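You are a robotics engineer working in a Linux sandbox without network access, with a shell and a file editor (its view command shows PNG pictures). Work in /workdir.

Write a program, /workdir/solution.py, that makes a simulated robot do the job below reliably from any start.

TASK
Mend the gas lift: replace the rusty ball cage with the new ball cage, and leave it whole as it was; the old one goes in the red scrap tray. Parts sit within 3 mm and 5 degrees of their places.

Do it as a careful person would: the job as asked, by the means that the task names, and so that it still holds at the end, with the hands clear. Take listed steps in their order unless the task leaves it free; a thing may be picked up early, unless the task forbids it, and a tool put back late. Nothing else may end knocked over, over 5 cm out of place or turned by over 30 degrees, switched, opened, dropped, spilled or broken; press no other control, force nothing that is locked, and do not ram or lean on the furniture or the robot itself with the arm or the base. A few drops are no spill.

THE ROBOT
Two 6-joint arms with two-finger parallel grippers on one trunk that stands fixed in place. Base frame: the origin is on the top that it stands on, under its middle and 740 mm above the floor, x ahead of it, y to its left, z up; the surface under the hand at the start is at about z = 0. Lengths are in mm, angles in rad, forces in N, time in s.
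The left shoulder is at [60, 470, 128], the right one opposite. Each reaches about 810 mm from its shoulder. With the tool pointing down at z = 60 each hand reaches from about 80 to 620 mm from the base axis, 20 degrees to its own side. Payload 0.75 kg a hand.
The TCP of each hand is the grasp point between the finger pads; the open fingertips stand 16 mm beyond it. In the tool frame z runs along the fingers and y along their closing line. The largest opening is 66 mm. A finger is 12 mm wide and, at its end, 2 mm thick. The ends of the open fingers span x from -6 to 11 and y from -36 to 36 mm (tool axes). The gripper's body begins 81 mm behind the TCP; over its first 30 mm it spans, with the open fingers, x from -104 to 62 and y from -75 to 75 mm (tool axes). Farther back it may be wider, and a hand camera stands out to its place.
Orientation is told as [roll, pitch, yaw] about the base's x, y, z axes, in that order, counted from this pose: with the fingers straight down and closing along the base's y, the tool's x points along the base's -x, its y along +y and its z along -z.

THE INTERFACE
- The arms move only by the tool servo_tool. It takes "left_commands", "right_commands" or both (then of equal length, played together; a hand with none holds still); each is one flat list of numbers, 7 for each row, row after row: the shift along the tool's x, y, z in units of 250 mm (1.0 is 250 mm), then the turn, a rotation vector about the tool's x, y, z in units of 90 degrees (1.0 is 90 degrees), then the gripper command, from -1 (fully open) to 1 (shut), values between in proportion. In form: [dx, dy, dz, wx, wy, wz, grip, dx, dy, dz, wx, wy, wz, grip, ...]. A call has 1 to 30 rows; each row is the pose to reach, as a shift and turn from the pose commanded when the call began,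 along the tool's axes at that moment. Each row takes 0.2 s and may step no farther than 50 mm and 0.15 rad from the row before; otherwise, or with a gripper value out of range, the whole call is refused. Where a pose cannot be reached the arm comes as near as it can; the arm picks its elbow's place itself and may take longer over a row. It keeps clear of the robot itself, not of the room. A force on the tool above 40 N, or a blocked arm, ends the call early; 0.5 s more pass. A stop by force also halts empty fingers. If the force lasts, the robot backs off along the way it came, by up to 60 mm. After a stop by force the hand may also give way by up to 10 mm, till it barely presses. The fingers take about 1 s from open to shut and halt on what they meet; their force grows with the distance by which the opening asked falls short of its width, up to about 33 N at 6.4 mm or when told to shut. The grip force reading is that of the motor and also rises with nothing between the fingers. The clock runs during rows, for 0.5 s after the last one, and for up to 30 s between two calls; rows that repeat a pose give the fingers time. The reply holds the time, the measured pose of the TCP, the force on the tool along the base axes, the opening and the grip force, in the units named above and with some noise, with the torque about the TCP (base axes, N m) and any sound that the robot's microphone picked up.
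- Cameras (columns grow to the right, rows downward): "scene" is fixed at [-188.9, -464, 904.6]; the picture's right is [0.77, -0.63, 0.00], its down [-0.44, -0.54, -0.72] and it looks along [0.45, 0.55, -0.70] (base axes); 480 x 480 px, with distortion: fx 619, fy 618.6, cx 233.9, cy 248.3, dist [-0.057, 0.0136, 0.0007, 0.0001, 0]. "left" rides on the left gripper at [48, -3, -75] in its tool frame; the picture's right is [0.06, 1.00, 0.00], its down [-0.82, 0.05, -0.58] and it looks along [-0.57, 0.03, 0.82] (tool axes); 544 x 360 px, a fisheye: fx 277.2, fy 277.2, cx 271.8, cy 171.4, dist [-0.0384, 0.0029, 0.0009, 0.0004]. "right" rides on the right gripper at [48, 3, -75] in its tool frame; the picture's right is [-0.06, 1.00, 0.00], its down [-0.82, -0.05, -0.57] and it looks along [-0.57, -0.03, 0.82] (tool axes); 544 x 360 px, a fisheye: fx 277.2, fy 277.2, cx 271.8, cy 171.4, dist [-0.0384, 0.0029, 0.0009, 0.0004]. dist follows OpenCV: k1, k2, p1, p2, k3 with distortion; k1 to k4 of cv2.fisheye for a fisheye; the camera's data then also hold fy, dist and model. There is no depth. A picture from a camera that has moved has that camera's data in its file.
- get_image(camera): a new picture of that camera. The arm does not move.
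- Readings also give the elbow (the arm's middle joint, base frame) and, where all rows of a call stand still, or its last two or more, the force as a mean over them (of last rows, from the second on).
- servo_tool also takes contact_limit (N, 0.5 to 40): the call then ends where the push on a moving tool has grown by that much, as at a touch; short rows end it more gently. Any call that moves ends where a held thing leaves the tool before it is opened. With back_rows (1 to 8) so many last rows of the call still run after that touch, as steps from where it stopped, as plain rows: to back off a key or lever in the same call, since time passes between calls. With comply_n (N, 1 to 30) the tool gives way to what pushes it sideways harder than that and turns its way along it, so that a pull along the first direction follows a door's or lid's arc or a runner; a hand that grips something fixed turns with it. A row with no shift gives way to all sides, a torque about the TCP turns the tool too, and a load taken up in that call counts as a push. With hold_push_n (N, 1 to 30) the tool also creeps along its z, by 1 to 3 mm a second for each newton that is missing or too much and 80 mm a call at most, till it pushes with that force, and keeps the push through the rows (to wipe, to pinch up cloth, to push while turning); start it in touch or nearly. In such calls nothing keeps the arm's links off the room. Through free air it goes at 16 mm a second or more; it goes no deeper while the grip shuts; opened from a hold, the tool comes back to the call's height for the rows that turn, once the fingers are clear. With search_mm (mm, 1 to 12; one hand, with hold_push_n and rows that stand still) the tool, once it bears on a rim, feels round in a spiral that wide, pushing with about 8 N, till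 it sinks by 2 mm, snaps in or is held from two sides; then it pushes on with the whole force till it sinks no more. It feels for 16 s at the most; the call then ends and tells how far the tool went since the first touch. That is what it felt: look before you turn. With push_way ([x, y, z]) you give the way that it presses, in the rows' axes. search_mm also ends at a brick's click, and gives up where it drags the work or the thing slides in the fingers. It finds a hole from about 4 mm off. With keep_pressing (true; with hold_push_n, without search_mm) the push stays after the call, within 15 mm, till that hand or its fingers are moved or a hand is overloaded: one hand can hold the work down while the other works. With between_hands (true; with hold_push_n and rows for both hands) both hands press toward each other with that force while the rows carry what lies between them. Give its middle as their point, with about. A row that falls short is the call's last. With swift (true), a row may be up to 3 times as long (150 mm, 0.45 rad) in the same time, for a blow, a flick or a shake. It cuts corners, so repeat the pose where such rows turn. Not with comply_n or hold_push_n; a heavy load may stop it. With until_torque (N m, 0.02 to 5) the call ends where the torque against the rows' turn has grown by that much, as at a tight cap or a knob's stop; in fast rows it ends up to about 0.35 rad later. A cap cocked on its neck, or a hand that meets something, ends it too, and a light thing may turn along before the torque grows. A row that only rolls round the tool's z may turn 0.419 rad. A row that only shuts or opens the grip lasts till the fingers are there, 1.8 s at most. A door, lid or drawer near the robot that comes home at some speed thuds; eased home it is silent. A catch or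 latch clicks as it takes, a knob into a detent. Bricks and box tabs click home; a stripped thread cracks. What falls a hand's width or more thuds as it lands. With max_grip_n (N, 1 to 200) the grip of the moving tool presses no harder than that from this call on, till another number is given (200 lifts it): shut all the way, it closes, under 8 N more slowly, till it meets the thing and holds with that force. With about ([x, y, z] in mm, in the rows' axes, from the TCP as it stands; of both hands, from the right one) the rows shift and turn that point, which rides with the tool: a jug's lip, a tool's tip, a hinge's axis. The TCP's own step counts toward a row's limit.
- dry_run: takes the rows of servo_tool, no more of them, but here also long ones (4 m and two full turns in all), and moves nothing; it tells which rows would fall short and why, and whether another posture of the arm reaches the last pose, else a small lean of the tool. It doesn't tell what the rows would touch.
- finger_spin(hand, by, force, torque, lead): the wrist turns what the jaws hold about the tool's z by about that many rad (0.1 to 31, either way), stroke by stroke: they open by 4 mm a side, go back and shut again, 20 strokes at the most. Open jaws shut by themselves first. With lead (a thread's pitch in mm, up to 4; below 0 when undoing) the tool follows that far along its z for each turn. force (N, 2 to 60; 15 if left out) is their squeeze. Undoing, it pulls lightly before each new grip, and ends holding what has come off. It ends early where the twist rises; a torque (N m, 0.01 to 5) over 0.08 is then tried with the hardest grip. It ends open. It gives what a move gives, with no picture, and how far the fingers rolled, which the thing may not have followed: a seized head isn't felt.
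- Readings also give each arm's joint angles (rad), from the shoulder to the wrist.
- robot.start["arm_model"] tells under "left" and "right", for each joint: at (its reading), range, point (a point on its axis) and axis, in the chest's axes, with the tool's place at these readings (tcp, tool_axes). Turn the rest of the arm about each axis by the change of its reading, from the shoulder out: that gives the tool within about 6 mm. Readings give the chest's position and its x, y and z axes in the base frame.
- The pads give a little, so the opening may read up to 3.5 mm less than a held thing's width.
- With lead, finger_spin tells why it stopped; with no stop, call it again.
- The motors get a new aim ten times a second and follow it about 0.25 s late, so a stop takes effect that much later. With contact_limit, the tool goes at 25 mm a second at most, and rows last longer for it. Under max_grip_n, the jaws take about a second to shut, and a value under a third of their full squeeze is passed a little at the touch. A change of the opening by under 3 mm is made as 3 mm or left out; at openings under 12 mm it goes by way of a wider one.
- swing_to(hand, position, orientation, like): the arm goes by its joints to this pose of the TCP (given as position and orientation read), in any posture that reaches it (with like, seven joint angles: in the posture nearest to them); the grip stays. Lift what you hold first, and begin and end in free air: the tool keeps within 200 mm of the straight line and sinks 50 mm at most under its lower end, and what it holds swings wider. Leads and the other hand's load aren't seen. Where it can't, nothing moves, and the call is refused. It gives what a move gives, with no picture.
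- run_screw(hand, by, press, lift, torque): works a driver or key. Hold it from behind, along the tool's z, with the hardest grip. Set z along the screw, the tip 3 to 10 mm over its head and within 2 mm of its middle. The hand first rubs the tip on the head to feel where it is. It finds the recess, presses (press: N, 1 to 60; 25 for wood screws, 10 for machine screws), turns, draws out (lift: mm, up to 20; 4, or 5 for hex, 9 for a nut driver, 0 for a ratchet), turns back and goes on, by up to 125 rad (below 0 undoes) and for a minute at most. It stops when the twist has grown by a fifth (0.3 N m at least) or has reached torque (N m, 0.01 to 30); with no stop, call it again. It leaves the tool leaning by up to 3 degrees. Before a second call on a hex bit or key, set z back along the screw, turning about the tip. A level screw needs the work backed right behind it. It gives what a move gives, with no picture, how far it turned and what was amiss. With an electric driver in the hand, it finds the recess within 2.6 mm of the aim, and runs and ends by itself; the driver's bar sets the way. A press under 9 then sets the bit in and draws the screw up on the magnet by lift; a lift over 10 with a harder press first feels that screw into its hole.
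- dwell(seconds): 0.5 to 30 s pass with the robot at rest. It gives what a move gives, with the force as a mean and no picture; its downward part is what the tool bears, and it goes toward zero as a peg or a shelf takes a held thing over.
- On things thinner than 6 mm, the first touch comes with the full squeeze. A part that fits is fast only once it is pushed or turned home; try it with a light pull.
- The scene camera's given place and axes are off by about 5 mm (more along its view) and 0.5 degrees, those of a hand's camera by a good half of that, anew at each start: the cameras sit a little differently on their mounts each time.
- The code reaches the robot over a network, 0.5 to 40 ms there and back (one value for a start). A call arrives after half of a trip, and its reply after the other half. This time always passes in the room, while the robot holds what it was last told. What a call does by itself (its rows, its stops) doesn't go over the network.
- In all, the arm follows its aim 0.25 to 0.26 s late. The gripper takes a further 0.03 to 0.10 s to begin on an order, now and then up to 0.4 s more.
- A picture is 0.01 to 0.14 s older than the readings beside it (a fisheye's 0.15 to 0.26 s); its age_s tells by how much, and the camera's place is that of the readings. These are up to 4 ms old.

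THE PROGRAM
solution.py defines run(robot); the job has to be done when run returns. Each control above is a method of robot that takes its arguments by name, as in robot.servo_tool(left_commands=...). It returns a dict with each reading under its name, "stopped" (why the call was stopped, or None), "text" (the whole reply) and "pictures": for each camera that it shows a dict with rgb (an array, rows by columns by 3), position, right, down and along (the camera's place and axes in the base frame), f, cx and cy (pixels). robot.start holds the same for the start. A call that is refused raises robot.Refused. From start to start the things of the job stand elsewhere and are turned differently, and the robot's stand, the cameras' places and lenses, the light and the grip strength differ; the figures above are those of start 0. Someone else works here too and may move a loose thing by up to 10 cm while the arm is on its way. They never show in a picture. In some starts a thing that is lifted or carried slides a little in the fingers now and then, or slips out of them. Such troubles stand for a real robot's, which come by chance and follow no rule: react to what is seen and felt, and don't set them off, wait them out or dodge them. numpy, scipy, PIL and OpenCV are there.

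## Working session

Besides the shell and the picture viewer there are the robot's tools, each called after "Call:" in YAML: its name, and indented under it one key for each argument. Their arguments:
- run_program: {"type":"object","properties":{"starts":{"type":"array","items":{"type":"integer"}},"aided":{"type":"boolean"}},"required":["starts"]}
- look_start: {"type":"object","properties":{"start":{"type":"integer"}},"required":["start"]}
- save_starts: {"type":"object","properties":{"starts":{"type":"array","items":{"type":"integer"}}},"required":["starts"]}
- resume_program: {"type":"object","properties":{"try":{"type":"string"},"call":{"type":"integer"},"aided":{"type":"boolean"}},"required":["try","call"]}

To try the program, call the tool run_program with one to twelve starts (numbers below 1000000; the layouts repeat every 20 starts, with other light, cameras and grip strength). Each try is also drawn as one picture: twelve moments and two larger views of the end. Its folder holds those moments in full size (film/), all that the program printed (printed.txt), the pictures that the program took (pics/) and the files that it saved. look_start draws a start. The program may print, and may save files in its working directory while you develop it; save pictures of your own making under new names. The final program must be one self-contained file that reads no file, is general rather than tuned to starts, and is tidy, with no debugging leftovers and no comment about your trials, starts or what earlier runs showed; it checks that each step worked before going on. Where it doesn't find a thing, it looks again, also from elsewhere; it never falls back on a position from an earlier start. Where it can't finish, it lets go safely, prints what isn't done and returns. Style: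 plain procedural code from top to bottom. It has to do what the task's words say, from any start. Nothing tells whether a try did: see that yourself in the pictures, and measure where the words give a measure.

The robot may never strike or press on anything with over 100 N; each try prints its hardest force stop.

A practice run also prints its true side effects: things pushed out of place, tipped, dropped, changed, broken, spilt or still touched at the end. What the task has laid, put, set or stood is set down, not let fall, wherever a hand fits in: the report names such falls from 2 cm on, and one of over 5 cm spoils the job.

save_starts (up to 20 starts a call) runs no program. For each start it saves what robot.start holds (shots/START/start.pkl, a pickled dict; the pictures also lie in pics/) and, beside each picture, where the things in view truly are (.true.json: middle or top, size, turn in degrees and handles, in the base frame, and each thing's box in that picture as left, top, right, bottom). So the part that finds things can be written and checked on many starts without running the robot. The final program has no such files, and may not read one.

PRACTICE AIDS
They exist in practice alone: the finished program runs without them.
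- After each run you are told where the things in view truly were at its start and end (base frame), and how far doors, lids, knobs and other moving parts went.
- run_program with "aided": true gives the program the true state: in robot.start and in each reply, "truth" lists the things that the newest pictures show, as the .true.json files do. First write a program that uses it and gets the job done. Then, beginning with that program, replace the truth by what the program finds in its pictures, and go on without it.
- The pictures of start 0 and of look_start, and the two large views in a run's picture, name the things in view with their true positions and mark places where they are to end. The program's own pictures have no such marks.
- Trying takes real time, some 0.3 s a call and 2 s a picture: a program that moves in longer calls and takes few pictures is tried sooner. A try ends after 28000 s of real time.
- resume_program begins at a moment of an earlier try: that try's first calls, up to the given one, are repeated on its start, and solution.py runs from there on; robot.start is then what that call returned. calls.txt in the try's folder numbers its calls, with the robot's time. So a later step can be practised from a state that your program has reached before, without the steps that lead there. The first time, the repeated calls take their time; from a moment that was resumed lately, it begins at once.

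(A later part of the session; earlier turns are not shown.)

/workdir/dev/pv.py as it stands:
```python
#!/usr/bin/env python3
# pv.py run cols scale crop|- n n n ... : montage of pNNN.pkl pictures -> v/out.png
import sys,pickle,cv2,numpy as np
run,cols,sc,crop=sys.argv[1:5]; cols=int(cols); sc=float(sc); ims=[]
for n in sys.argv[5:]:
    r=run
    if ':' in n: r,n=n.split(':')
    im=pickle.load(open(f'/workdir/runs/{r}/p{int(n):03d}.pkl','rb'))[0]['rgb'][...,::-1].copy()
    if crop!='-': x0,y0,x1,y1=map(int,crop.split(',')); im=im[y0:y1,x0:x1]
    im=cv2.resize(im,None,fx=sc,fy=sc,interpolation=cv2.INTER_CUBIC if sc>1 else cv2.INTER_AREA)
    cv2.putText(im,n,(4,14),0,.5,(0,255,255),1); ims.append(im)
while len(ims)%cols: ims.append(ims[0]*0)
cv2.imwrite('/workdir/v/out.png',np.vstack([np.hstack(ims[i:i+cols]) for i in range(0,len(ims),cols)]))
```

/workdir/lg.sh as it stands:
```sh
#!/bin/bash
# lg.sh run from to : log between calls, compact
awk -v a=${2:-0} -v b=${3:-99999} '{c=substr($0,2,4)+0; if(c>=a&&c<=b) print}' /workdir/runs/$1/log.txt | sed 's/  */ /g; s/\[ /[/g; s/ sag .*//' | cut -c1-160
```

Call:
run_program:
  starts: [17,19,100,101,102,103,104,105,106,107,108,109]
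  aided: true

```text
start 17: the program ran to its end; ended at 1058 s after 978 calls; force stops 0; side effects: none; picture: runs/034_start17/film.png
truly, at the start (base frame, mm): new ball cage middle [167.0, 83.0, 22.0], turned -90.0 degrees; outer column middle [287.0, -87.0, 153.0], turned -90.0 degrees; column end cap middle [287.0, -86.0, 243.0], turned -90.0 degrees; red scrap tray top [288.0, 117.0, 4.0], turned -85.0 degrees; arm pad middle [342.0, 449.0, 37.0], turned -90.0 degrees; pad plate middle [420.0, 449.0, 21.0], turned -90.0 degrees; armrest leaflet middle [566.0, 604.0, 133.0], turned -90.0 degrees; armrest column middle [367.0, 835.0, 105.0], turned -90.0 degrees
truly, at the end (base frame, mm): new ball cage middle [287.0, -86.0, 219.0], turned -105.0 degrees; outer column middle [287.0, -86.0, 153.0], turned -78.0 degrees; column end cap middle [287.0, -86.0, 243.0], turned -80.0 degrees; rusty ball cage middle [275.0, 104.0, 7.0], turned -92.0 degrees; red scrap tray top [284.0, 117.0, 4.0], turned -85.0 degrees; arm pad middle [342.0, 449.0, 37.0], turned -90.0 degrees; pad plate middle [420.0, 449.0, 21.0], turned -90.0 degrees; armrest leaflet middle [566.0, 604.0, 133.0], turned -90.0 degrees; armrest column middle [367.0, 835.0, 105.0], turned -90.0 degrees
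fibre washer: it slipped out of the fingers; trying again
fibre washer: the fingers did not shut squarely on it (23.2 mm); trying again
fibre washer: the fingers did not shut squarely on it (22.4 mm); trying again
fibre washer: the fingers did not shut squarely on it (21.9 mm); trying again
rusty cage: the fingers did not shut squarely on it (21.3 mm); trying again
cap: the arm was stopped on its way; trying again
cap: the arm was stopped on its way; trying again
Done: the new ball cage is in, the lift is whole, and the rusty cage lies in the scrap tray.

start 19: the program ran to its end; ended at 844 s after 827 calls; force stops 0; side effects: none; picture: runs/034_start19/film.png
truly, at the start (base frame, mm): new ball cage middle [167.0, 83.0, 22.0], turned -90.0 degrees; outer column middle [287.0, -87.0, 153.0], turned -90.0 degrees; column end cap middle [287.0, -86.0, 243.0], turned -90.0 degrees; red scrap tray top [295.0, 57.0, 4.0], turned -67.0 degrees; arm pad middle [342.0, 449.0, 37.0], turned -90.0 degrees; pad plate middle [420.0, 449.0, 21.0], turned -90.0 degrees; armrest leaflet middle [566.0, 604.0, 133.0], turned -90.0 degrees; armrest column middle [367.0, 835.0, 105.0], turned -90.0 degrees
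truly, at the end (base frame, mm): new ball cage middle [287.0, -86.0, 219.0], turned -98.0 degrees; outer column middle [287.0, -86.0, 153.0], turned -75.0 degrees; column end cap middle [287.0, -86.0, 243.0], turned -90.0 degrees; rusty ball cage middle [291.0, 45.0, 7.0], turned -152.0 degrees; red scrap tray top [296.0, 51.0, 4.0], turned -67.0 degrees; arm pad middle [342.0, 449.0, 37.0], turned -90.0 degrees; pad plate middle [420.0, 449.0, 21.0], turned -90.0 degrees; armrest leaflet middle [566.0, 604.0, 133.0], turned -90.0 degrees; armrest column middle [367.0, 835.0, 105.0], turned -90.0 degrees
fibre washer: the fingers did not shut squarely on it (21.7 mm); trying again
race: the fingers did not shut squarely on it (23.2 mm); trying again
race: the fingers did not shut squarely on it (23.2 mm); trying again
Done: the new ball cage is in, the lift is whole, and the rusty cage lies in the scrap tray.

start 100: the program ran to its end; ended at 769 s after 706 calls; force stops 0; side effects: none; picture: runs/034_start100/film.png
truly, at the start (base frame, mm): new ball cage middle [167.0, 12.0, 22.0], turned -90.0 degrees; outer column middle [287.0, -157.0, 153.0], turned -90.0 degrees; column end cap middle [287.0, -157.0, 243.0], turned -90.0 degrees; red scrap tray top [313.0, -16.0, 4.0], turned -108.0 degrees; arm pad middle [342.0, 378.0, 37.0], turned -90.0 degrees; pad plate middle [420.0, 378.0, 21.0], turned -90.0 degrees; armrest leaflet middle [566.0, 533.0, 133.0], turned -90.0 degrees; armrest column middle [367.0, 764.0, 105.0], turned -90.0 degrees; height trigger middle [227.0, 738.0, 31.0], turned -90.0 degrees; post collar middle [292.0, 778.0, 24.0], turned -90.0 degrees
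truly, at the end (base frame, mm): new ball cage middle [287.0, -157.0, 219.0], turned -106.0 degrees; outer column middle [287.0, -157.0, 153.0], turned -82.0 degrees; column end cap middle [287.0, -157.0, 243.0], turned -83.0 degrees; rusty ball cage middle [308.0, -23.0, 7.0], turned -143.0 degrees; red scrap tray top [312.0, -21.0, 4.0], turned -108.0 degrees; arm pad middle [342.0, 378.0, 37.0], turned -90.0 degrees; pad plate middle [420.0, 378.0, 21.0], turned -90.0 degrees; armrest leaflet middle [566.0, 533.0, 133.0], turned -90.0 degrees; armrest column middle [367.0, 764.0, 105.0], turned -90.0 degrees; height trigger middle [227.0, 738.0, 31.0], turned -90.0 degrees; post collar middle [292.0, 778.0, 24.0], turned -90.0 degrees
Done: the new ball cage is in, the lift is whole, and the rusty cage lies in the scrap tray.

start 101: the program ran to its end; ended at 899 s after 865 calls; force stops 0; side effects: none; picture: runs/034_start101/film.png
truly, at the start (base frame, mm): new ball cage middle [238.0, 12.0, 22.0], turned -90.0 degrees; outer column middle [358.0, -157.0, 153.0], turned -90.0 degrees; column end cap middle [358.0, -157.0, 243.0], turned -90.0 degrees; red scrap tray top [366.0, -19.0, 4.0], turned -95.0 degrees; arm pad middle [413.0, 378.0, 37.0], turned -90.0 degrees; pad plate middle [491.0, 378.0, 21.0], turned -90.0 degrees; height trigger middle [298.0, 738.0, 31.0], turned -90.0 degrees; armrest column middle [438.0, 764.0, 105.0], turned -90.0 degrees; armrest leaflet middle [637.0, 533.0, 133.0], turned -90.0 degrees; post collar middle [363.0, 778.0, 24.0], turned -90.0 degrees
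truly, at the end (base frame, mm): new ball cage middle [358.0, -157.0, 219.0], turned -111.0 degrees; outer column middle [358.0, -157.0, 153.0], turned -88.0 degrees; column end cap middle [358.0, -157.0, 243.0], turned -89.0 degrees; rusty ball cage middle [371.0, -26.0, 7.0], turned -83.0 degrees; red scrap tray top [366.0, -19.0, 4.0], turned -95.0 degrees; arm pad middle [413.0, 378.0, 37.0], turned -90.0 degrees; pad plate middle [491.0, 378.0, 21.0], turned -90.0 degrees; height trigger middle [298.0, 738.0, 31.0], turned -90.0 degrees; armrest column middle [438.0, 764.0, 105.0], turned -90.0 degrees; armrest leaflet middle [637.0, 533.0, 133.0], turned -90.0 degrees; post collar middle [363.0, 778.0, 24.0], turned -90.0 degrees
fibre washer: it is not on the lift; trying again
rusty cage: the fingers did not shut squarely on it (23.0 mm); trying again
brass washer: it sits askew in the fingers or jams, and needs a new hold; trying again
Done: the new ball cage is in, the lift is whole, and the rusty cage lies in the scrap tray.

start 102: the program ran to its end; ended at 865 s after 804 calls; force stops 0; side effects: none; picture: runs/034_start102/film.png
truly, at the start (base frame, mm): new ball cage middle [167.0, 83.0, 22.0], turned -90.0 degrees; outer column middle [287.0, -87.0, 153.0], turned -90.0 degrees; column end cap middle [287.0, -86.0, 243.0], turned -90.0 degrees; red scrap tray top [287.0, 102.0, 4.0], turned -59.0 degrees; arm pad middle [342.0, 449.0, 37.0], turned -90.0 degrees; pad plate middle [420.0, 449.0, 21.0], turned -90.0 degrees; armrest leaflet middle [566.0, 604.0, 133.0], turned -90.0 degrees; armrest column middle [367.0, 835.0, 105.0], turned -90.0 degrees
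truly, at the end (base frame, mm): new ball cage middle [287.0, -87.0, 219.0], turned -107.0 degrees; outer column middle [287.0, -86.0, 153.0], turned -63.0 degrees; column end cap middle [287.0, -86.0, 243.0], turned -88.0 degrees; rusty ball cage middle [286.0, 87.0, 7.0], turned -107.0 degrees; red scrap tray top [292.0, 97.0, 4.0], turned -59.0 degrees; arm pad middle [342.0, 449.0, 37.0], turned -90.0 degrees; pad plate middle [420.0, 449.0, 21.0], turned -90.0 degrees; armrest leaflet middle [566.0, 604.0, 133.0], turned -90.0 degrees; armrest column middle [367.0, 835.0, 105.0], turned -90.0 degrees
fibre washer: it is not on the lift; trying again
column: it slipped out of the fingers; trying again
Done: the new ball cage is in, the lift is whole, and the rusty cage lies in the scrap tray.

start 103: the program ran to its end; ended at 816 s after 757 calls; force stops 0; side effects: none; picture: runs/034_start103/film.png
truly, at the start (base frame, mm): new ball cage middle [167.0, 12.0, 22.0], turned -90.0 degrees; outer column middle [287.0, -157.0, 153.0], turned -90.0 degrees; column end cap middle [287.0, -157.0, 243.0], turned -90.0 degrees; red scrap tray top [264.0, 73.0, 4.0], turned -101.0 degrees; arm pad middle [342.0, 378.0, 37.0], turned -90.0 degrees; pad plate middle [420.0, 378.0, 21.0], turned -90.0 degrees; armrest leaflet middle [566.0, 533.0, 133.0], turned -90.0 degrees; armrest column middle [367.0, 764.0, 105.0], turned -90.0 degrees; height trigger middle [227.0, 738.0, 31.0], turned -90.0 degrees; post collar middle [292.0, 778.0, 24.0], turned -90.0 degrees
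truly, at the end (base frame, mm): new ball cage middle [287.0, -158.0, 219.0], turned -102.0 degrees; outer column middle [287.0, -157.0, 153.0], turned -87.0 degrees; column end cap middle [287.0, -157.0, 243.0], turned -84.0 degrees; rusty ball cage middle [243.0, 45.0, 7.0], turned -75.0 degrees; red scrap tray top [263.0, 74.0, 4.0], turned -102.0 degrees; arm pad middle [342.0, 378.0, 37.0], turned -90.0 degrees; pad plate middle [420.0, 378.0, 21.0], turned -90.0 degrees; armrest leaflet middle [566.0, 533.0, 133.0], turned -90.0 degrees; armrest column middle [367.0, 764.0, 105.0], turned -90.0 degrees; height trigger middle [227.0, 738.0, 31.0], turned -90.0 degrees; post collar middle [292.0, 778.0, 24.0], turned -90.0 degrees
fibre washer: it is not on the lift; trying again
Done: the new ball cage is in, the lift is whole, and the rusty cage lies in the scrap tray.

start 104: the program ran to its end; ended at 796 s after 746 calls; force stops 0; side effects: none; picture: runs/034_start104/film.png
truly, at the start (base frame, mm): new ball cage middle [167.0, 83.0, 22.0], turned -90.0 degrees; outer column middle [287.0, -87.0, 153.0], turned -90.0 degrees; column end cap middle [287.0, -86.0, 243.0], turned -90.0 degrees; red scrap tray top [296.0, 99.0, 4.0], turned -121.0 degrees; arm pad middle [342.0, 449.0, 37.0], turned -90.0 degrees; pad plate middle [420.0, 449.0, 21.0], turned -90.0 degrees; armrest leaflet middle [566.0, 604.0, 133.0], turned -90.0 degrees; armrest column middle [367.0, 835.0, 105.0], turned -90.0 degrees
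truly, at the end (base frame, mm): new ball cage middle [288.0, -86.0, 219.0], turned -105.0 degrees; outer column middle [287.0, -86.0, 153.0], turned -85.0 degrees; column end cap middle [287.0, -86.0, 243.0], turned -88.0 degrees; rusty ball cage middle [270.0, 85.0, 7.0], turned -92.0 degrees; red scrap tray top [296.0, 100.0, 4.0], turned -121.0 degrees; arm pad middle [342.0, 449.0, 37.0], turned -90.0 degrees; pad plate middle [420.0, 449.0, 21.0], turned -90.0 degrees; armrest leaflet middle [566.0, 604.0, 133.0], turned -90.0 degrees; armrest column middle [367.0, 835.0, 105.0], turned -90.0 degrees
rusty cage: the fingers did not shut squarely on it (21.6 mm); trying again
rusty cage: the fingers did not shut squarely on it (21.3 mm); trying again
rusty cage: the fingers did not shut squarely on it (21.1 mm); trying again
Done: the new ball cage is in, the lift is whole, and the rusty cage lies in the scrap tray.

start 105: the program ran to its end; ended at 794 s after 759 calls; force stops 0; side effects: none; picture: runs/034_start105/film.png
truly, at the start (base frame, mm): new ball cage middle [132.0, 47.0, 22.0], turned -90.0 degrees; outer column middle [252.0, -122.0, 153.0], turned -90.0 degrees; column end cap middle [252.0, -122.0, 243.0], turned -90.0 degrees; red scrap tray top [238.0, 99.0, 4.0], turned -76.0 degrees; arm pad middle [307.0, 413.0, 37.0], turned -90.0 degrees; pad plate middle [385.0, 413.0, 21.0], turned -90.0 degrees; armrest leaflet middle [531.0, 568.0, 133.0], turned -90.0 degrees; armrest column middle [332.0, 799.0, 105.0], turned -90.0 degrees; height trigger middle [192.0, 773.0, 31.0], turned -90.0 degrees
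truly, at the end (base frame, mm): new ball cage middle [252.0, -122.0, 219.0], turned -132.0 degrees; outer column middle [252.0, -121.0, 153.0], turned -89.0 degrees; column end cap middle [252.0, -121.0, 243.0], turned -91.0 degrees; rusty ball cage middle [240.0, 77.0, 7.0], turned -105.0 degrees; red scrap tray top [238.0, 100.0, 4.0], turned -76.0 degrees; arm pad middle [307.0, 413.0, 37.0], turned -90.0 degrees; pad plate middle [385.0, 413.0, 21.0], turned -90.0 degrees; armrest leaflet middle [531.0, 568.0, 133.0], turned -90.0 degrees; armrest column middle [332.0, 799.0, 105.0], turned -90.0 degrees; height trigger middle [192.0, 773.0, 31.0], turned -90.0 degrees
fibre washer: it is not on the lift; trying again
Done: the new ball cage is in, the lift is whole, and the rusty cage lies in the scrap tray.

start 106: the program ran to its end; ended at 804 s after 771 calls; force stops 0; side effects: none; picture: runs/034_start106/film.png
truly, at the start (base frame, mm): new ball cage middle [238.0, 12.0, 22.0], turned -90.0 degrees; outer column middle [358.0, -157.0, 153.0], turned -90.0 degrees; column end cap middle [358.0, -157.0, 243.0], turned -90.0 degrees; red scrap tray top [352.0, 64.0, 4.0], turned -71.0 degrees; arm pad middle [413.0, 378.0, 37.0], turned -90.0 degrees; pad plate middle [491.0, 378.0, 21.0], turned -90.0 degrees; height trigger middle [298.0, 738.0, 31.0], turned -90.0 degrees; armrest column middle [438.0, 764.0, 105.0], turned -90.0 degrees; armrest leaflet middle [637.0, 533.0, 133.0], turned -90.0 degrees; post collar middle [363.0, 778.0, 24.0], turned -90.0 degrees
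truly, at the end (base frame, mm): new ball cage middle [358.0, -158.0, 219.0], turned -112.0 degrees; outer column middle [358.0, -157.0, 153.0], turned -89.0 degrees; column end cap middle [358.0, -157.0, 243.0], turned -89.0 degrees; rusty ball cage middle [369.0, 60.0, 7.0], turned -71.0 degrees; red scrap tray top [351.0, 63.0, 4.0], turned -71.0 degrees; arm pad middle [413.0, 378.0, 37.0], turned -90.0 degrees; pad plate middle [491.0, 378.0, 21.0], turned -90.0 degrees; height trigger middle [298.0, 738.0, 31.0], turned -90.0 degrees; armrest column middle [438.0, 764.0, 105.0], turned -90.0 degrees; armrest leaflet middle [637.0, 533.0, 133.0], turned -90.0 degrees; post collar middle [363.0, 778.0, 24.0], turned -90.0 degrees
clip: the fingers did not shut squarely on it (20.7 mm); trying again
fibre washer: it is not on the lift; trying again
Done: the new ball cage is in, the lift is whole, and the rusty cage lies in the scrap tray.

start 107: the program ran to its end; ended at 776 s after 752 calls; force stops 0; side effects: none; picture: runs/034_start107/film.png
truly, at the start (base frame, mm): new ball cage middle [238.0, 12.0, 22.0], turned -90.0 degrees; outer column middle [358.0, -157.0, 153.0], turned -90.0 degrees; column end cap middle [358.0, -157.0, 243.0], turned -90.0 degrees; red scrap tray top [345.0, 67.0, 4.0], turned -102.0 degrees; arm pad middle [413.0, 378.0, 37.0], turned -90.0 degrees; pad plate middle [491.0, 378.0, 21.0], turned -90.0 degrees; height trigger middle [298.0, 738.0, 31.0], turned -90.0 degrees; armrest column middle [438.0, 764.0, 105.0], turned -90.0 degrees; armrest leaflet middle [637.0, 533.0, 133.0], turned -90.0 degrees; post collar middle [363.0, 778.0, 24.0], turned -90.0 degrees
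truly, at the end (base frame, mm): new ball cage middle [358.0, -157.0, 219.0], turned -112.0 degrees; outer column middle [358.0, -157.0, 153.0], turned -89.0 degrees; column end cap middle [358.0, -157.0, 243.0], turned -88.0 degrees; rusty ball cage middle [338.0, 40.0, 7.0], turned -74.0 degrees; red scrap tray top [348.0, 64.0, 4.0], turned -101.0 degrees; arm pad middle [413.0, 378.0, 37.0], turned -90.0 degrees; pad plate middle [491.0, 378.0, 21.0], turned -90.0 degrees; height trigger middle [298.0, 738.0, 31.0], turned -90.0 degrees; armrest column middle [438.0, 764.0, 105.0], turned -90.0 degrees; armrest leaflet middle [637.0, 533.0, 133.0], turned -90.0 degrees; post collar middle [363.0, 778.0, 24.0], turned -90.0 degrees
fibre washer: it is not on the lift; trying again
Done: the new ball cage is in, the lift is whole, and the rusty cage lies in the scrap tray.

start 108: the program ran to its end; ended at 747 s after 707 calls; force stops 0; side effects: none; picture: runs/034_start108/film.png
truly, at the start (base frame, mm): new ball cage middle [132.0, 47.0, 22.0], turned -90.0 degrees; outer column middle [252.0, -122.0, 153.0], turned -90.0 degrees; column end cap middle [252.0, -122.0, 243.0], turned -90.0 degrees; red scrap tray top [243.0, 89.0, 4.0], turned -78.0 degrees; arm pad middle [307.0, 413.0, 37.0], turned -90.0 degrees; pad plate middle [385.0, 413.0, 21.0], turned -90.0 degrees; armrest leaflet middle [531.0, 568.0, 133.0], turned -90.0 degrees; armrest column middle [332.0, 799.0, 105.0], turned -90.0 degrees; height trigger middle [192.0, 773.0, 31.0], turned -90.0 degrees
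truly, at the end (base frame, mm): new ball cage middle [252.0, -122.0, 219.0], turned -134.0 degrees; outer column middle [251.0, -122.0, 153.0], turned -95.0 degrees; column end cap middle [251.0, -122.0, 243.0], turned -96.0 degrees; rusty ball cage middle [255.0, 94.0, 7.0], turned -104.0 degrees; red scrap tray top [243.0, 89.0, 4.0], turned -78.0 degrees; arm pad middle [307.0, 413.0, 37.0], turned -90.0 degrees; pad plate middle [385.0, 413.0, 21.0], turned -90.0 degrees; armrest leaflet middle [531.0, 568.0, 133.0], turned -90.0 degrees; armrest column middle [332.0, 799.0, 105.0], turned -90.0 degrees; height trigger middle [192.0, 773.0, 31.0], turned -90.0 degrees
Done: the new ball cage is in, the lift is whole, and the rusty cage lies in the scrap tray.

start 109: the program ran to its end; ended at 761 s after 736 calls; force stops 0; side effects: none; picture: runs/034_start109/film.png
truly, at the start (base frame, mm): new ball cage middle [96.0, 83.0, 22.0], turned -90.0 degrees; outer column middle [217.0, -87.0, 153.0], turned -90.0 degrees; column end cap middle [216.0, -86.0, 243.0], turned -90.0 degrees; red scrap tray top [208.0, 113.0, 4.0], turned -61.0 degrees; arm pad middle [271.0, 449.0, 37.0], turned -90.0 degrees; pad plate middle [349.0, 449.0, 21.0], turned -90.0 degrees; armrest leaflet middle [495.0, 604.0, 133.0], turned -90.0 degrees; armrest column middle [296.0, 835.0, 105.0], turned -90.0 degrees
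truly, at the end (base frame, mm): new ball cage middle [217.0, -86.0, 219.0], turned -70.0 degrees; outer column middle [216.0, -86.0, 153.0], turned -90.0 degrees; column end cap middle [216.0, -86.0, 243.0], turned -92.0 degrees; rusty ball cage middle [221.0, 89.0, 7.0], turned -142.0 degrees; red scrap tray top [209.0, 109.0, 4.0], turned -61.0 degrees; arm pad middle [271.0, 449.0, 37.0], turned -90.0 degrees; pad plate middle [349.0, 449.0, 21.0], turned -90.0 degrees; armrest leaflet middle [495.0, 604.0, 133.0], turned -90.0 degrees; armrest column middle [296.0, 835.0, 105.0], turned -90.0 degrees
rusty cage: the fingers did not shut squarely on it (21.4 mm); trying again
Done: the new ball cage is in, the lift is whole, and the rusty cage lies in the scrap tray.
```

```bash
cd /workdir && cp -r src src_v6; grep -n -B14 -A3 "arm was stopped" runs/034_start17/log.txt | sed 's/  */ /g; s/ sag .*//' | cut -c1-210 | head -48
```

```text
1133-[ 832 861.6] look p069 tip [ 315.8 -466.7 55.3] w 65.9 
1134-[ 832 861.6] identify cap None None
1135-[ 833 864.8] travel True [ 456.2 -414.3 280.0] miss [-4.6 -2.3 1.3] [ 0.4 0.5 -0.6]
1136-[ 834 864.8] look p070 tip [ 451.6 -416.6 281.3] w 65.9 
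1137-[ 834 864.8] identify cap None None
1138-[ 835 867.9] travel True [ 215.7 -314.4 280.0] miss [-0.6 -3.9 2.7] [-0.2 -1.1 -0.4]
1139-[ 836 867.9] look p071 tip [ 215.0 -318.4 282.7] w 65.9 
1140-[ 836 867.9] fit_part cap 0.68 [ 325.0 -469.3 -6.4] d [ 4.4 -4.2 -6.4] tilt [-0.2 0.5]
1141-[ 836 867.9] fit_part cap 0.42 [419.9 -28.1 -4.1] d [ 0.9 -2.7 -4.1] tilt [0.1 0.2]
1142-[ 836 867.9] identify cap [ 325.0 -469.3 -6.4] [0.0 0.0 1.0]
1143-[ 837 872.7] travel True [ 325.0 -469.3 58.6] miss [ 2.8 3.6 -3.4] [0.9 0.7 0.2]
1144-[ 838 872.7] look p072 tip [ 327.7 -465.6 55.2] w 65.9 
1145-[ 838 872.7] identify cap None None
1146-[ 839 872.7] STOPPED stopped in row 20 (right hand): the arm was blocked (upper arm on something outside); the commanded pose is now the measured one
1147:[ 839 877.3] PRINT cap: the arm was stopped on its way; trying again
1148-[ 840 878.2] grip 67 -> 65.9 tip [ 292.9 -299.7 280.2] F [-0.4 -0.3 -3.8]
1149-[ 841 882.4] travel True [ 301.8 -469.4 105.0] miss [3.9 1.3 8.3] [-0.5 0.2 0.1]
1150-[ 842 882.4] look p073 tip [ 305.7 -468.1 113.3] w 65.9 
--
1212-[ 872 930.8] identify cap None None
1213-[ 873 934.0] travel True [ 456.2 -414.3 280.0] miss [-0.7 0.4 3.1] [ 0.4 -0.2 -0.1]
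1214-[ 874 934.0] look p089 tip [ 455.5 -414.0 283.1] w 65.9 
1215-[ 874 934.0] fit_part cap 0.40 [ 320.3 -100.2 -1.3] d [-4.7 -1.5 -1.3] tilt [0.1 0.1]
1216-[ 874 934.0] identify cap None None
1217-[ 875 937.1] travel True [ 215.7 -314.4 280.0] miss [ 0.1 0.4 -0.6] [-0.1 -0.4 0.2]
1218-[ 876 937.1] look p090 tip [ 215.7 -314.0 279.4] w 65.9 
1219-[ 876 937.1] fit_part cap 0.73 [ 325.5 -469.3 -6.8] d [ 4.8 -4.4 -6.8] tilt [-0.2 0.6]
1220-[ 876 937.1] fit_part cap 0.46 [444.2 -33.9 0.2] d [ 0.0 -2.9 0.2] tilt [-0.0 -0.2]
1221-[ 876 937.1] identify cap [ 325.5 -469.3 -6.8] [0.0 0.0 1.0]
1222-[ 877 941.9] travel True [ 325.5 -469.3 58.2] miss [-1.8 2.0 -1.1] [ 0.6 0.2 -0.4]
1223-[ 878 941.9] look p091 tip [ 323.7 -467.3 57.1] w 65.9 
1224-[ 878 941.9] identify cap None None
1225-[ 879 941.9] STOPPED stopped in row 21 (right hand): the arm was blocked (upper arm on something outside); the commanded pose is now the measured one
1226:[ 879 946.6] PRINT cap: the arm was stopped on its way; trying again
1227-[ 880 947.5] grip 67 -> 65.9 tip [ 295.4 -287.6 282.5] F [-0.9 1.0 0.7]
1228-[ 881 951.9] travel True [ 301.8 -469.4 105.0] miss [ 0.2 0.8 -5.1] [0.5 0.4 0.0]
1229-[ 882 951.9] look p092 tip [ 302.0 -468.6 99.9] w 65.9 
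```

```bash
cd /workdir && grep -n -B7 -A16 "column: it slipped" runs/034_start102/log.txt | sed 's/  */ /g; s/ sag .*//' | cut -c1-170; grep -h -E "FELT peg|GRASPED new" runs/034_start*/log.txt | sed -E 's/.*(FELT peg [-0-9.]+).*/\1/; s/.*tip-foot//' | tr '\n' ' '
```

```text
746-[ 536 591.2] slide [ 477.1 -396.4 156.9] miss [ -3.2 -0.1 -14.8] F [ 0.1 0.2 -4.5]
747-[ 537 592.9] travel True [ 470.9 -382.5 110.0] miss [-4.4 1.1 -8.8] [0.0 1.5 0.3]
748-[ 538 592.9] look p044 tip [ 476.5 -379.5 200.5] w 47.2 [('outer', [450.0, -383.0, 168.0], 16), ('colum', [305.0, -468.0, 18.0], 0)]
749-[ 538 592.9] fit_part column 0.10 [ 464.3 -377.8 101.3] d [-2.2 3.5 0.1] tilt [ 4.5 -0.3]
750-[ 538 592.9] fit_part column 0.31 [ 449.9 -380.9 103.2] d [-16.6 0.4 2.0] tilt [11.4 0.8]
751-[ 538 592.9] load column [58.9 -0.3 98.3] [-31.1 0.2]
752-[ 539 592.9] STOPPED stopped in row 6 (right hand): the held thing left the tool; the commanded pose is now the measured one
753:[ 539 595.1] PRINT column: it slipped out of the fingers; trying again
754-[ 540 596.4] grip 63 -> 63.1 tip [ 475.0 -383.2 113.9] F [-0.1 0.6 0.7]
755-[ 541 598.9] travel True [ 463.0 -385.3 229.5] miss [-2.1 0.0 4.6] [ 0.1 -0.8 -0.3]
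756-[ 542 598.9] look p045 tip [ 461.0 -385.2 234.1] w 63.1 
757-[ 542 598.9] fit_part column 0.68 [ 434.2 -398.1 -3.7] d [-0.6 -0.8 -3.7] tilt [ 0.0 -0.1]
758-[ 542 598.9] identify column [ 434.2 -398.1 -3.7] [0.0 0.0 1.0]
759-[ 543 601.6] travel True [ 434.2 -398.1 185.8] miss [-0.6 -0.1 -1.6] [ 0.2 0.1 -0.3]
760-[ 544 601.6] look p046 tip [ 436.1 -397.8 179.8] w 63.1 
761-[ 544 601.6] fit_part column 0.76 [ 437.1 -398.2 -3.0] d [ 5.0 2.0 -3.0] tilt [-0.7 -0.7]
762-[ 544 601.6] identify column [ 437.1 -398.2 -3.0] [0.0 0.0 1.0]
763-[ 545 604.1] slide [ 437.1 -398.2 114.0] miss [ 0.1 -0.8 2.3] F [3.3 0.5 2.1]
764-[ 546 604.1] look p047 tip [ 439.7 -398.6 112.0] w 63.1 
765-[ 546 604.1] fit_part column 0.72 [ 435.9 -398.2 -0.2] d [-1.2 0.1 2.8] tilt [ 0.3 -0.4]
766-[ 546 604.1] descend [ 437.2 -399.0 116.3] to [ 435.9 -398.2 104.8] () F [3.3 0.5 2.1]
767-[ 547 604.8] nudge [-1.0 0.6 -2.3] -> [ 436.0 -398.1 114.1] F [6.2 0.7 1.7] w 63.1
768-[ 548 605.5] nudge [-0.1 -0.1 -2.3] -> [ 435.3 -397.8 112.3] F [4.0 0.5 2.7] w 63.1
769-[ 549 606.4] nudge [ 0.4 -0.2 -2.3] -> [ 436.4 -398.3 109.6] F [3.5 1.0 2.4] w 63.1
FELT peg 0.7  [-0.7 -2.0  1.3] FELT peg 0.9  [-0.6  0.1  1.8] FELT peg 0.1  [-0.8 -1.1 -1.6] FELT peg -0.8  [-0.3 -1.1  0.7] FELT peg 2.8  [-0.5 -1.2  1.6] FELT peg 1.9  [-1.3 -0.1  1.3] FELT peg 3.2  [1.2 0.2 1.9] FELT peg 1.6  [-0.6 -0.6  0.8] FELT peg -0.9  [ 0.6 -0.3  1.3] FELT peg 1.5  [0.9 0.3 1.7] FELT peg 4.3  [ 0.0 -0.5  1.7] FELT peg -0.4  [-0.5 -0.6  0.9] 
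```

```bash
cd /workdir && ./lg.sh 034_start102 505 539 | grep -v "nudge" | cut -c1-170; ./lg.sh 034_start17 800 812 | cut -c1-140; python3 dev/pv.py 034_start17 2 1 - 60 72 034_start102:43 034_start102:44
```

```text
[507 551.3] descended False miss [0.1 -0.8 -1.1]
[508 553.0] grip 0 -> 49.6 tip [433.9 -268.7 101.3] F [4.6 2.1 4.3]
[508 553.0] GRASPED column w 49.6 tip-foot [-1.3 -1.1 106.0]
[509 555.2] slide [433.9 -268.7 136.3] miss [-1.7 -0.4 -5.4] F [-2.0 -0.4 -7.1]
[510 558.1] travel True [329.6 -238.4 271.5] miss [-2.3 -0.5 -1.4] [-0.2 0.3 -0.0]
[511 558.1] look p042 tip [331.6 -231.9 369.6] w 48.0 [('outer', [321.0, -239.0, 322.0], 3), ('colum', [305.0, -468.0, 18.0], 0)]
[511 558.1] fit_lift 0.69 moves tip by [-0.8 0.6 -1.5] off [0.3 0.1 0.0 -1.4 -0.8 3.4] [292.1 -87.1]
[511 558.1] fit_part column 0.39 [322.5 -242.0 268.9] d [-2.8 -4.1 0.3] tilt [3.3 3.8]
[511 558.1] fit_part column 0.47 [322.4 -242.1 267.9] d [-2.8 -4.2 -0.8] tilt [3.3 3.7]
[511 558.1] load column [58.9 -0.3 98.3] [-31.1 0.2]
[512 562.0] slide [292.8 -87.3 271.5] miss [-1.0 -0.3 0.4] F [-2.0 -4.9 -10.0]
[513 563.8] slide [292.1 -87.1 241.0] miss [0.8 1.4 17.4] F [2.6 2.5 14.3]
[513 563.8] descend [292.9 -85.7 258.4] to [292.1 -87.1 220.0] (7,) F [2.6 2.5 14.3]
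[516 565.9] descended True miss [0.3 0.5 38.6]
[517 567.4] slide [291.2 -86.2 241.0] miss [0.7 -2.5 17.1] F [-1.6 -3.1 9.7]
[517 567.4] descend [291.8 -88.7 258.1] to [291.2 -86.2 220.0] (7,) F [-1.6 -3.1 9.7]
[519 568.9] descended True miss [1.9 0.2 38.2]
[520 570.4] slide [292.2 -88.9 241.0] miss [1.9 -1.2 16.5] F [1.8 -0.6 15.0]
[520 570.4] descend [294.2 -90.1 257.5] to [292.2 -88.9 220.0] (7,) F [1.8 -0.6 15.0]
[521 571.1] descended True miss [2.9 0.0 37.3]
[522 572.6] slide [293.5 -85.4 241.0] miss [3.0 -0.1 16.1] F [1.3 -1.2 14.6]
[522 572.6] descend [296.6 -85.4 257.1] to [293.5 -85.4 220.0] (7,) F [1.3 -1.2 14.6]
[523 573.4] descended True miss [2.5 0.3 37.0]
[524 574.9] slide [289.5 -87.5 241.0] miss [3.5 -0.4 7.6] F [4.1 0.6 19.6]
[524 574.9] descend [293.1 -87.9 248.6] to [289.5 -87.5 220.0] (7,) F [4.1 0.6 19.6]
[526 576.3] descended True miss [1.2 -0.5 27.9]
[527 577.6] slide [294.5 -88.8 241.0] miss [-0.2 -0.2 6.3] F [-4.0 -4.8 3.5]
[527 577.6] descend [294.3 -88.9 247.3] to [294.5 -88.8 220.0] (7,) F [-4.0 -4.8 3.5]
[528 578.4] descended True miss [1.3 1.7 27.0]
[529 580.1] slide [292.1 -87.1 271.5] miss [-3.6 -0.7 -18.3] F [-2.7 -7.3 -12.5]
[530 585.3] travel True [473.7 -396.9 110.0] miss [-1.0 4.2 -11.1] [0.3 1.9 0.1]
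[531 585.3] look p043 tip [483.5 -391.6 198.1] w 47.2 [('outer', [457.0, -394.0, 165.0], 16), ('colum', [305.0, -468.0, 18.0], 0)]
[531 585.3] fit_part column 0.27 [469.9 -387.0 99.1] d [-2.8 5.7 0.2] tilt [5.8 -1.6]
[531 585.3] fit_part column 0.34 [460.4 -391.2 95.3] d [-12.3 1.5 -3.6] tilt [9.2 0.1]
[531 585.3] load column [58.9 -0.3 98.3] [-31.1 0.2]
[532 587.1] slide [473.7 -396.9 14.0] miss [6.6 1.1 3.1] F [7.9 0.2 10.3]
[532 587.1] descend [480.4 -395.8 17.1] to [473.7 -396.9 -16.0] () F [7.9 0.2 10.3]
[535 589.2] descended True miss [1.5 -0.1 33.1]
[536 591.2] slide [477.1 -396.4 156.9] miss [-3.2 -0.1 -14.8] F [0.1 0.2 -4.5]
[537 592.9] travel True [470.9 -382.5 110.0] miss [-4.4 1.1 -8.8] [0.0 1.5 0.3]
[538 592.9] look p044 tip [476.5 -379.5 200.5] w 47.2 [('outer', [450.0, -383.0, 168.0], 16), ('colum', [305.0, -468.0, 18.0], 0)]
[538 592.9] fit_part column 0.10 [464.3 -377.8 101.3] d [-2.2 3.5 0.1] tilt [4.5 -0.3]
[538 592.9] fit_part column 0.31 [449.9 -380.9 103.2] d [-16.6 0.4 2.0] tilt [11.4 0.8]
[538 592.9] load column [58.9 -0.3 98.3] [-31.1 0.2]
[539 592.9] STOPPED stopped in row 6 (right hand): the held thing left the tool; the commanded pose is now the measured one
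[539 595.1] PRINT column: it slipped out of the fingers; trying again
[800 812.0] TEXT ['heard: snap']
[800 812.8] nudge [0.3 0.3 -2.0] -> [299.8 -101.6 248.4] F [2.6 4.5 26.6] w 14.6
[800 812.8] descended True miss [-0.5 -0.4 9.4]
[801 813.5] ease tip [299.7 -101.8 248.0] F [-6.5 -10.4 3.5]
[802 814.6] grip 35 -> 33.8 tip [305.7 -105.8 247.7] F [-2.5 -12.3 3.3]
[802 814.6] FELT clip 0.4 at 248.4 tip [305.7 -105.8 247.7] (44,)
[803 816.2] slide [300.3 -101.2 263.5] miss [-1.4 -3.4 8.2] F [-4.1 -8.2 -6.5]
[803 816.2] ===== cap put_on real 988
[804 817.5] grip 67 -> 65.9 tip [298.2 -103.7 273.9] F [-3.0 -5.5 -4.4]
[805 822.7] travel True [301.8 -469.4 105.0] miss [2.3 0.6 -3.3] [1.0 1.1 -0.1]
[806 822.7] look p056 tip [304.1 -468.8 101.7] w 65.9 
[806 822.7] identify cap None None
[807 824.7] travel True [311.8 -469.3 205.0] miss [-2.3 -2.7 -3.1] [0.9 1.0 -0.2]
[808 824.7] look p057 tip [309.5 -472.0 201.9] w 65.9 
[808 824.7] fit_part cap 0.72 [310.8 -472.9 -6.0] d [2.8 -1.8 -6.0] tilt [0.2 0.0]
[808 824.7] identify cap [310.8 -472.9 -6.0] [0.0 0.0 1.0]
[809 827.1] travel True [310.8 -472.9 59.0] miss [2.9 3.5 -2.9] [0.8 0.3 0.3]
[810 827.1] look p058 tip [313.7 -469.3 56.2] w 65.9 
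[810 827.1] identify cap None None
[811 829.7] travel True [241.6 -399.5 205.0] miss [-0.2 -4.4 1.9] [0.1 -0.2 -0.5]
[812 829.7] look p059 tip [241.4 -403.9 206.9] w 65.9 
[812 829.7] fit_part cap 0.82 [316.5 -471.0 -7.6] d [5.4 -3.4 -7.6] tilt [-0.5 0.0]
[812 829.7] identify cap [316.5 -471.0 -7.6] [0.0 0.0 1.0]
```

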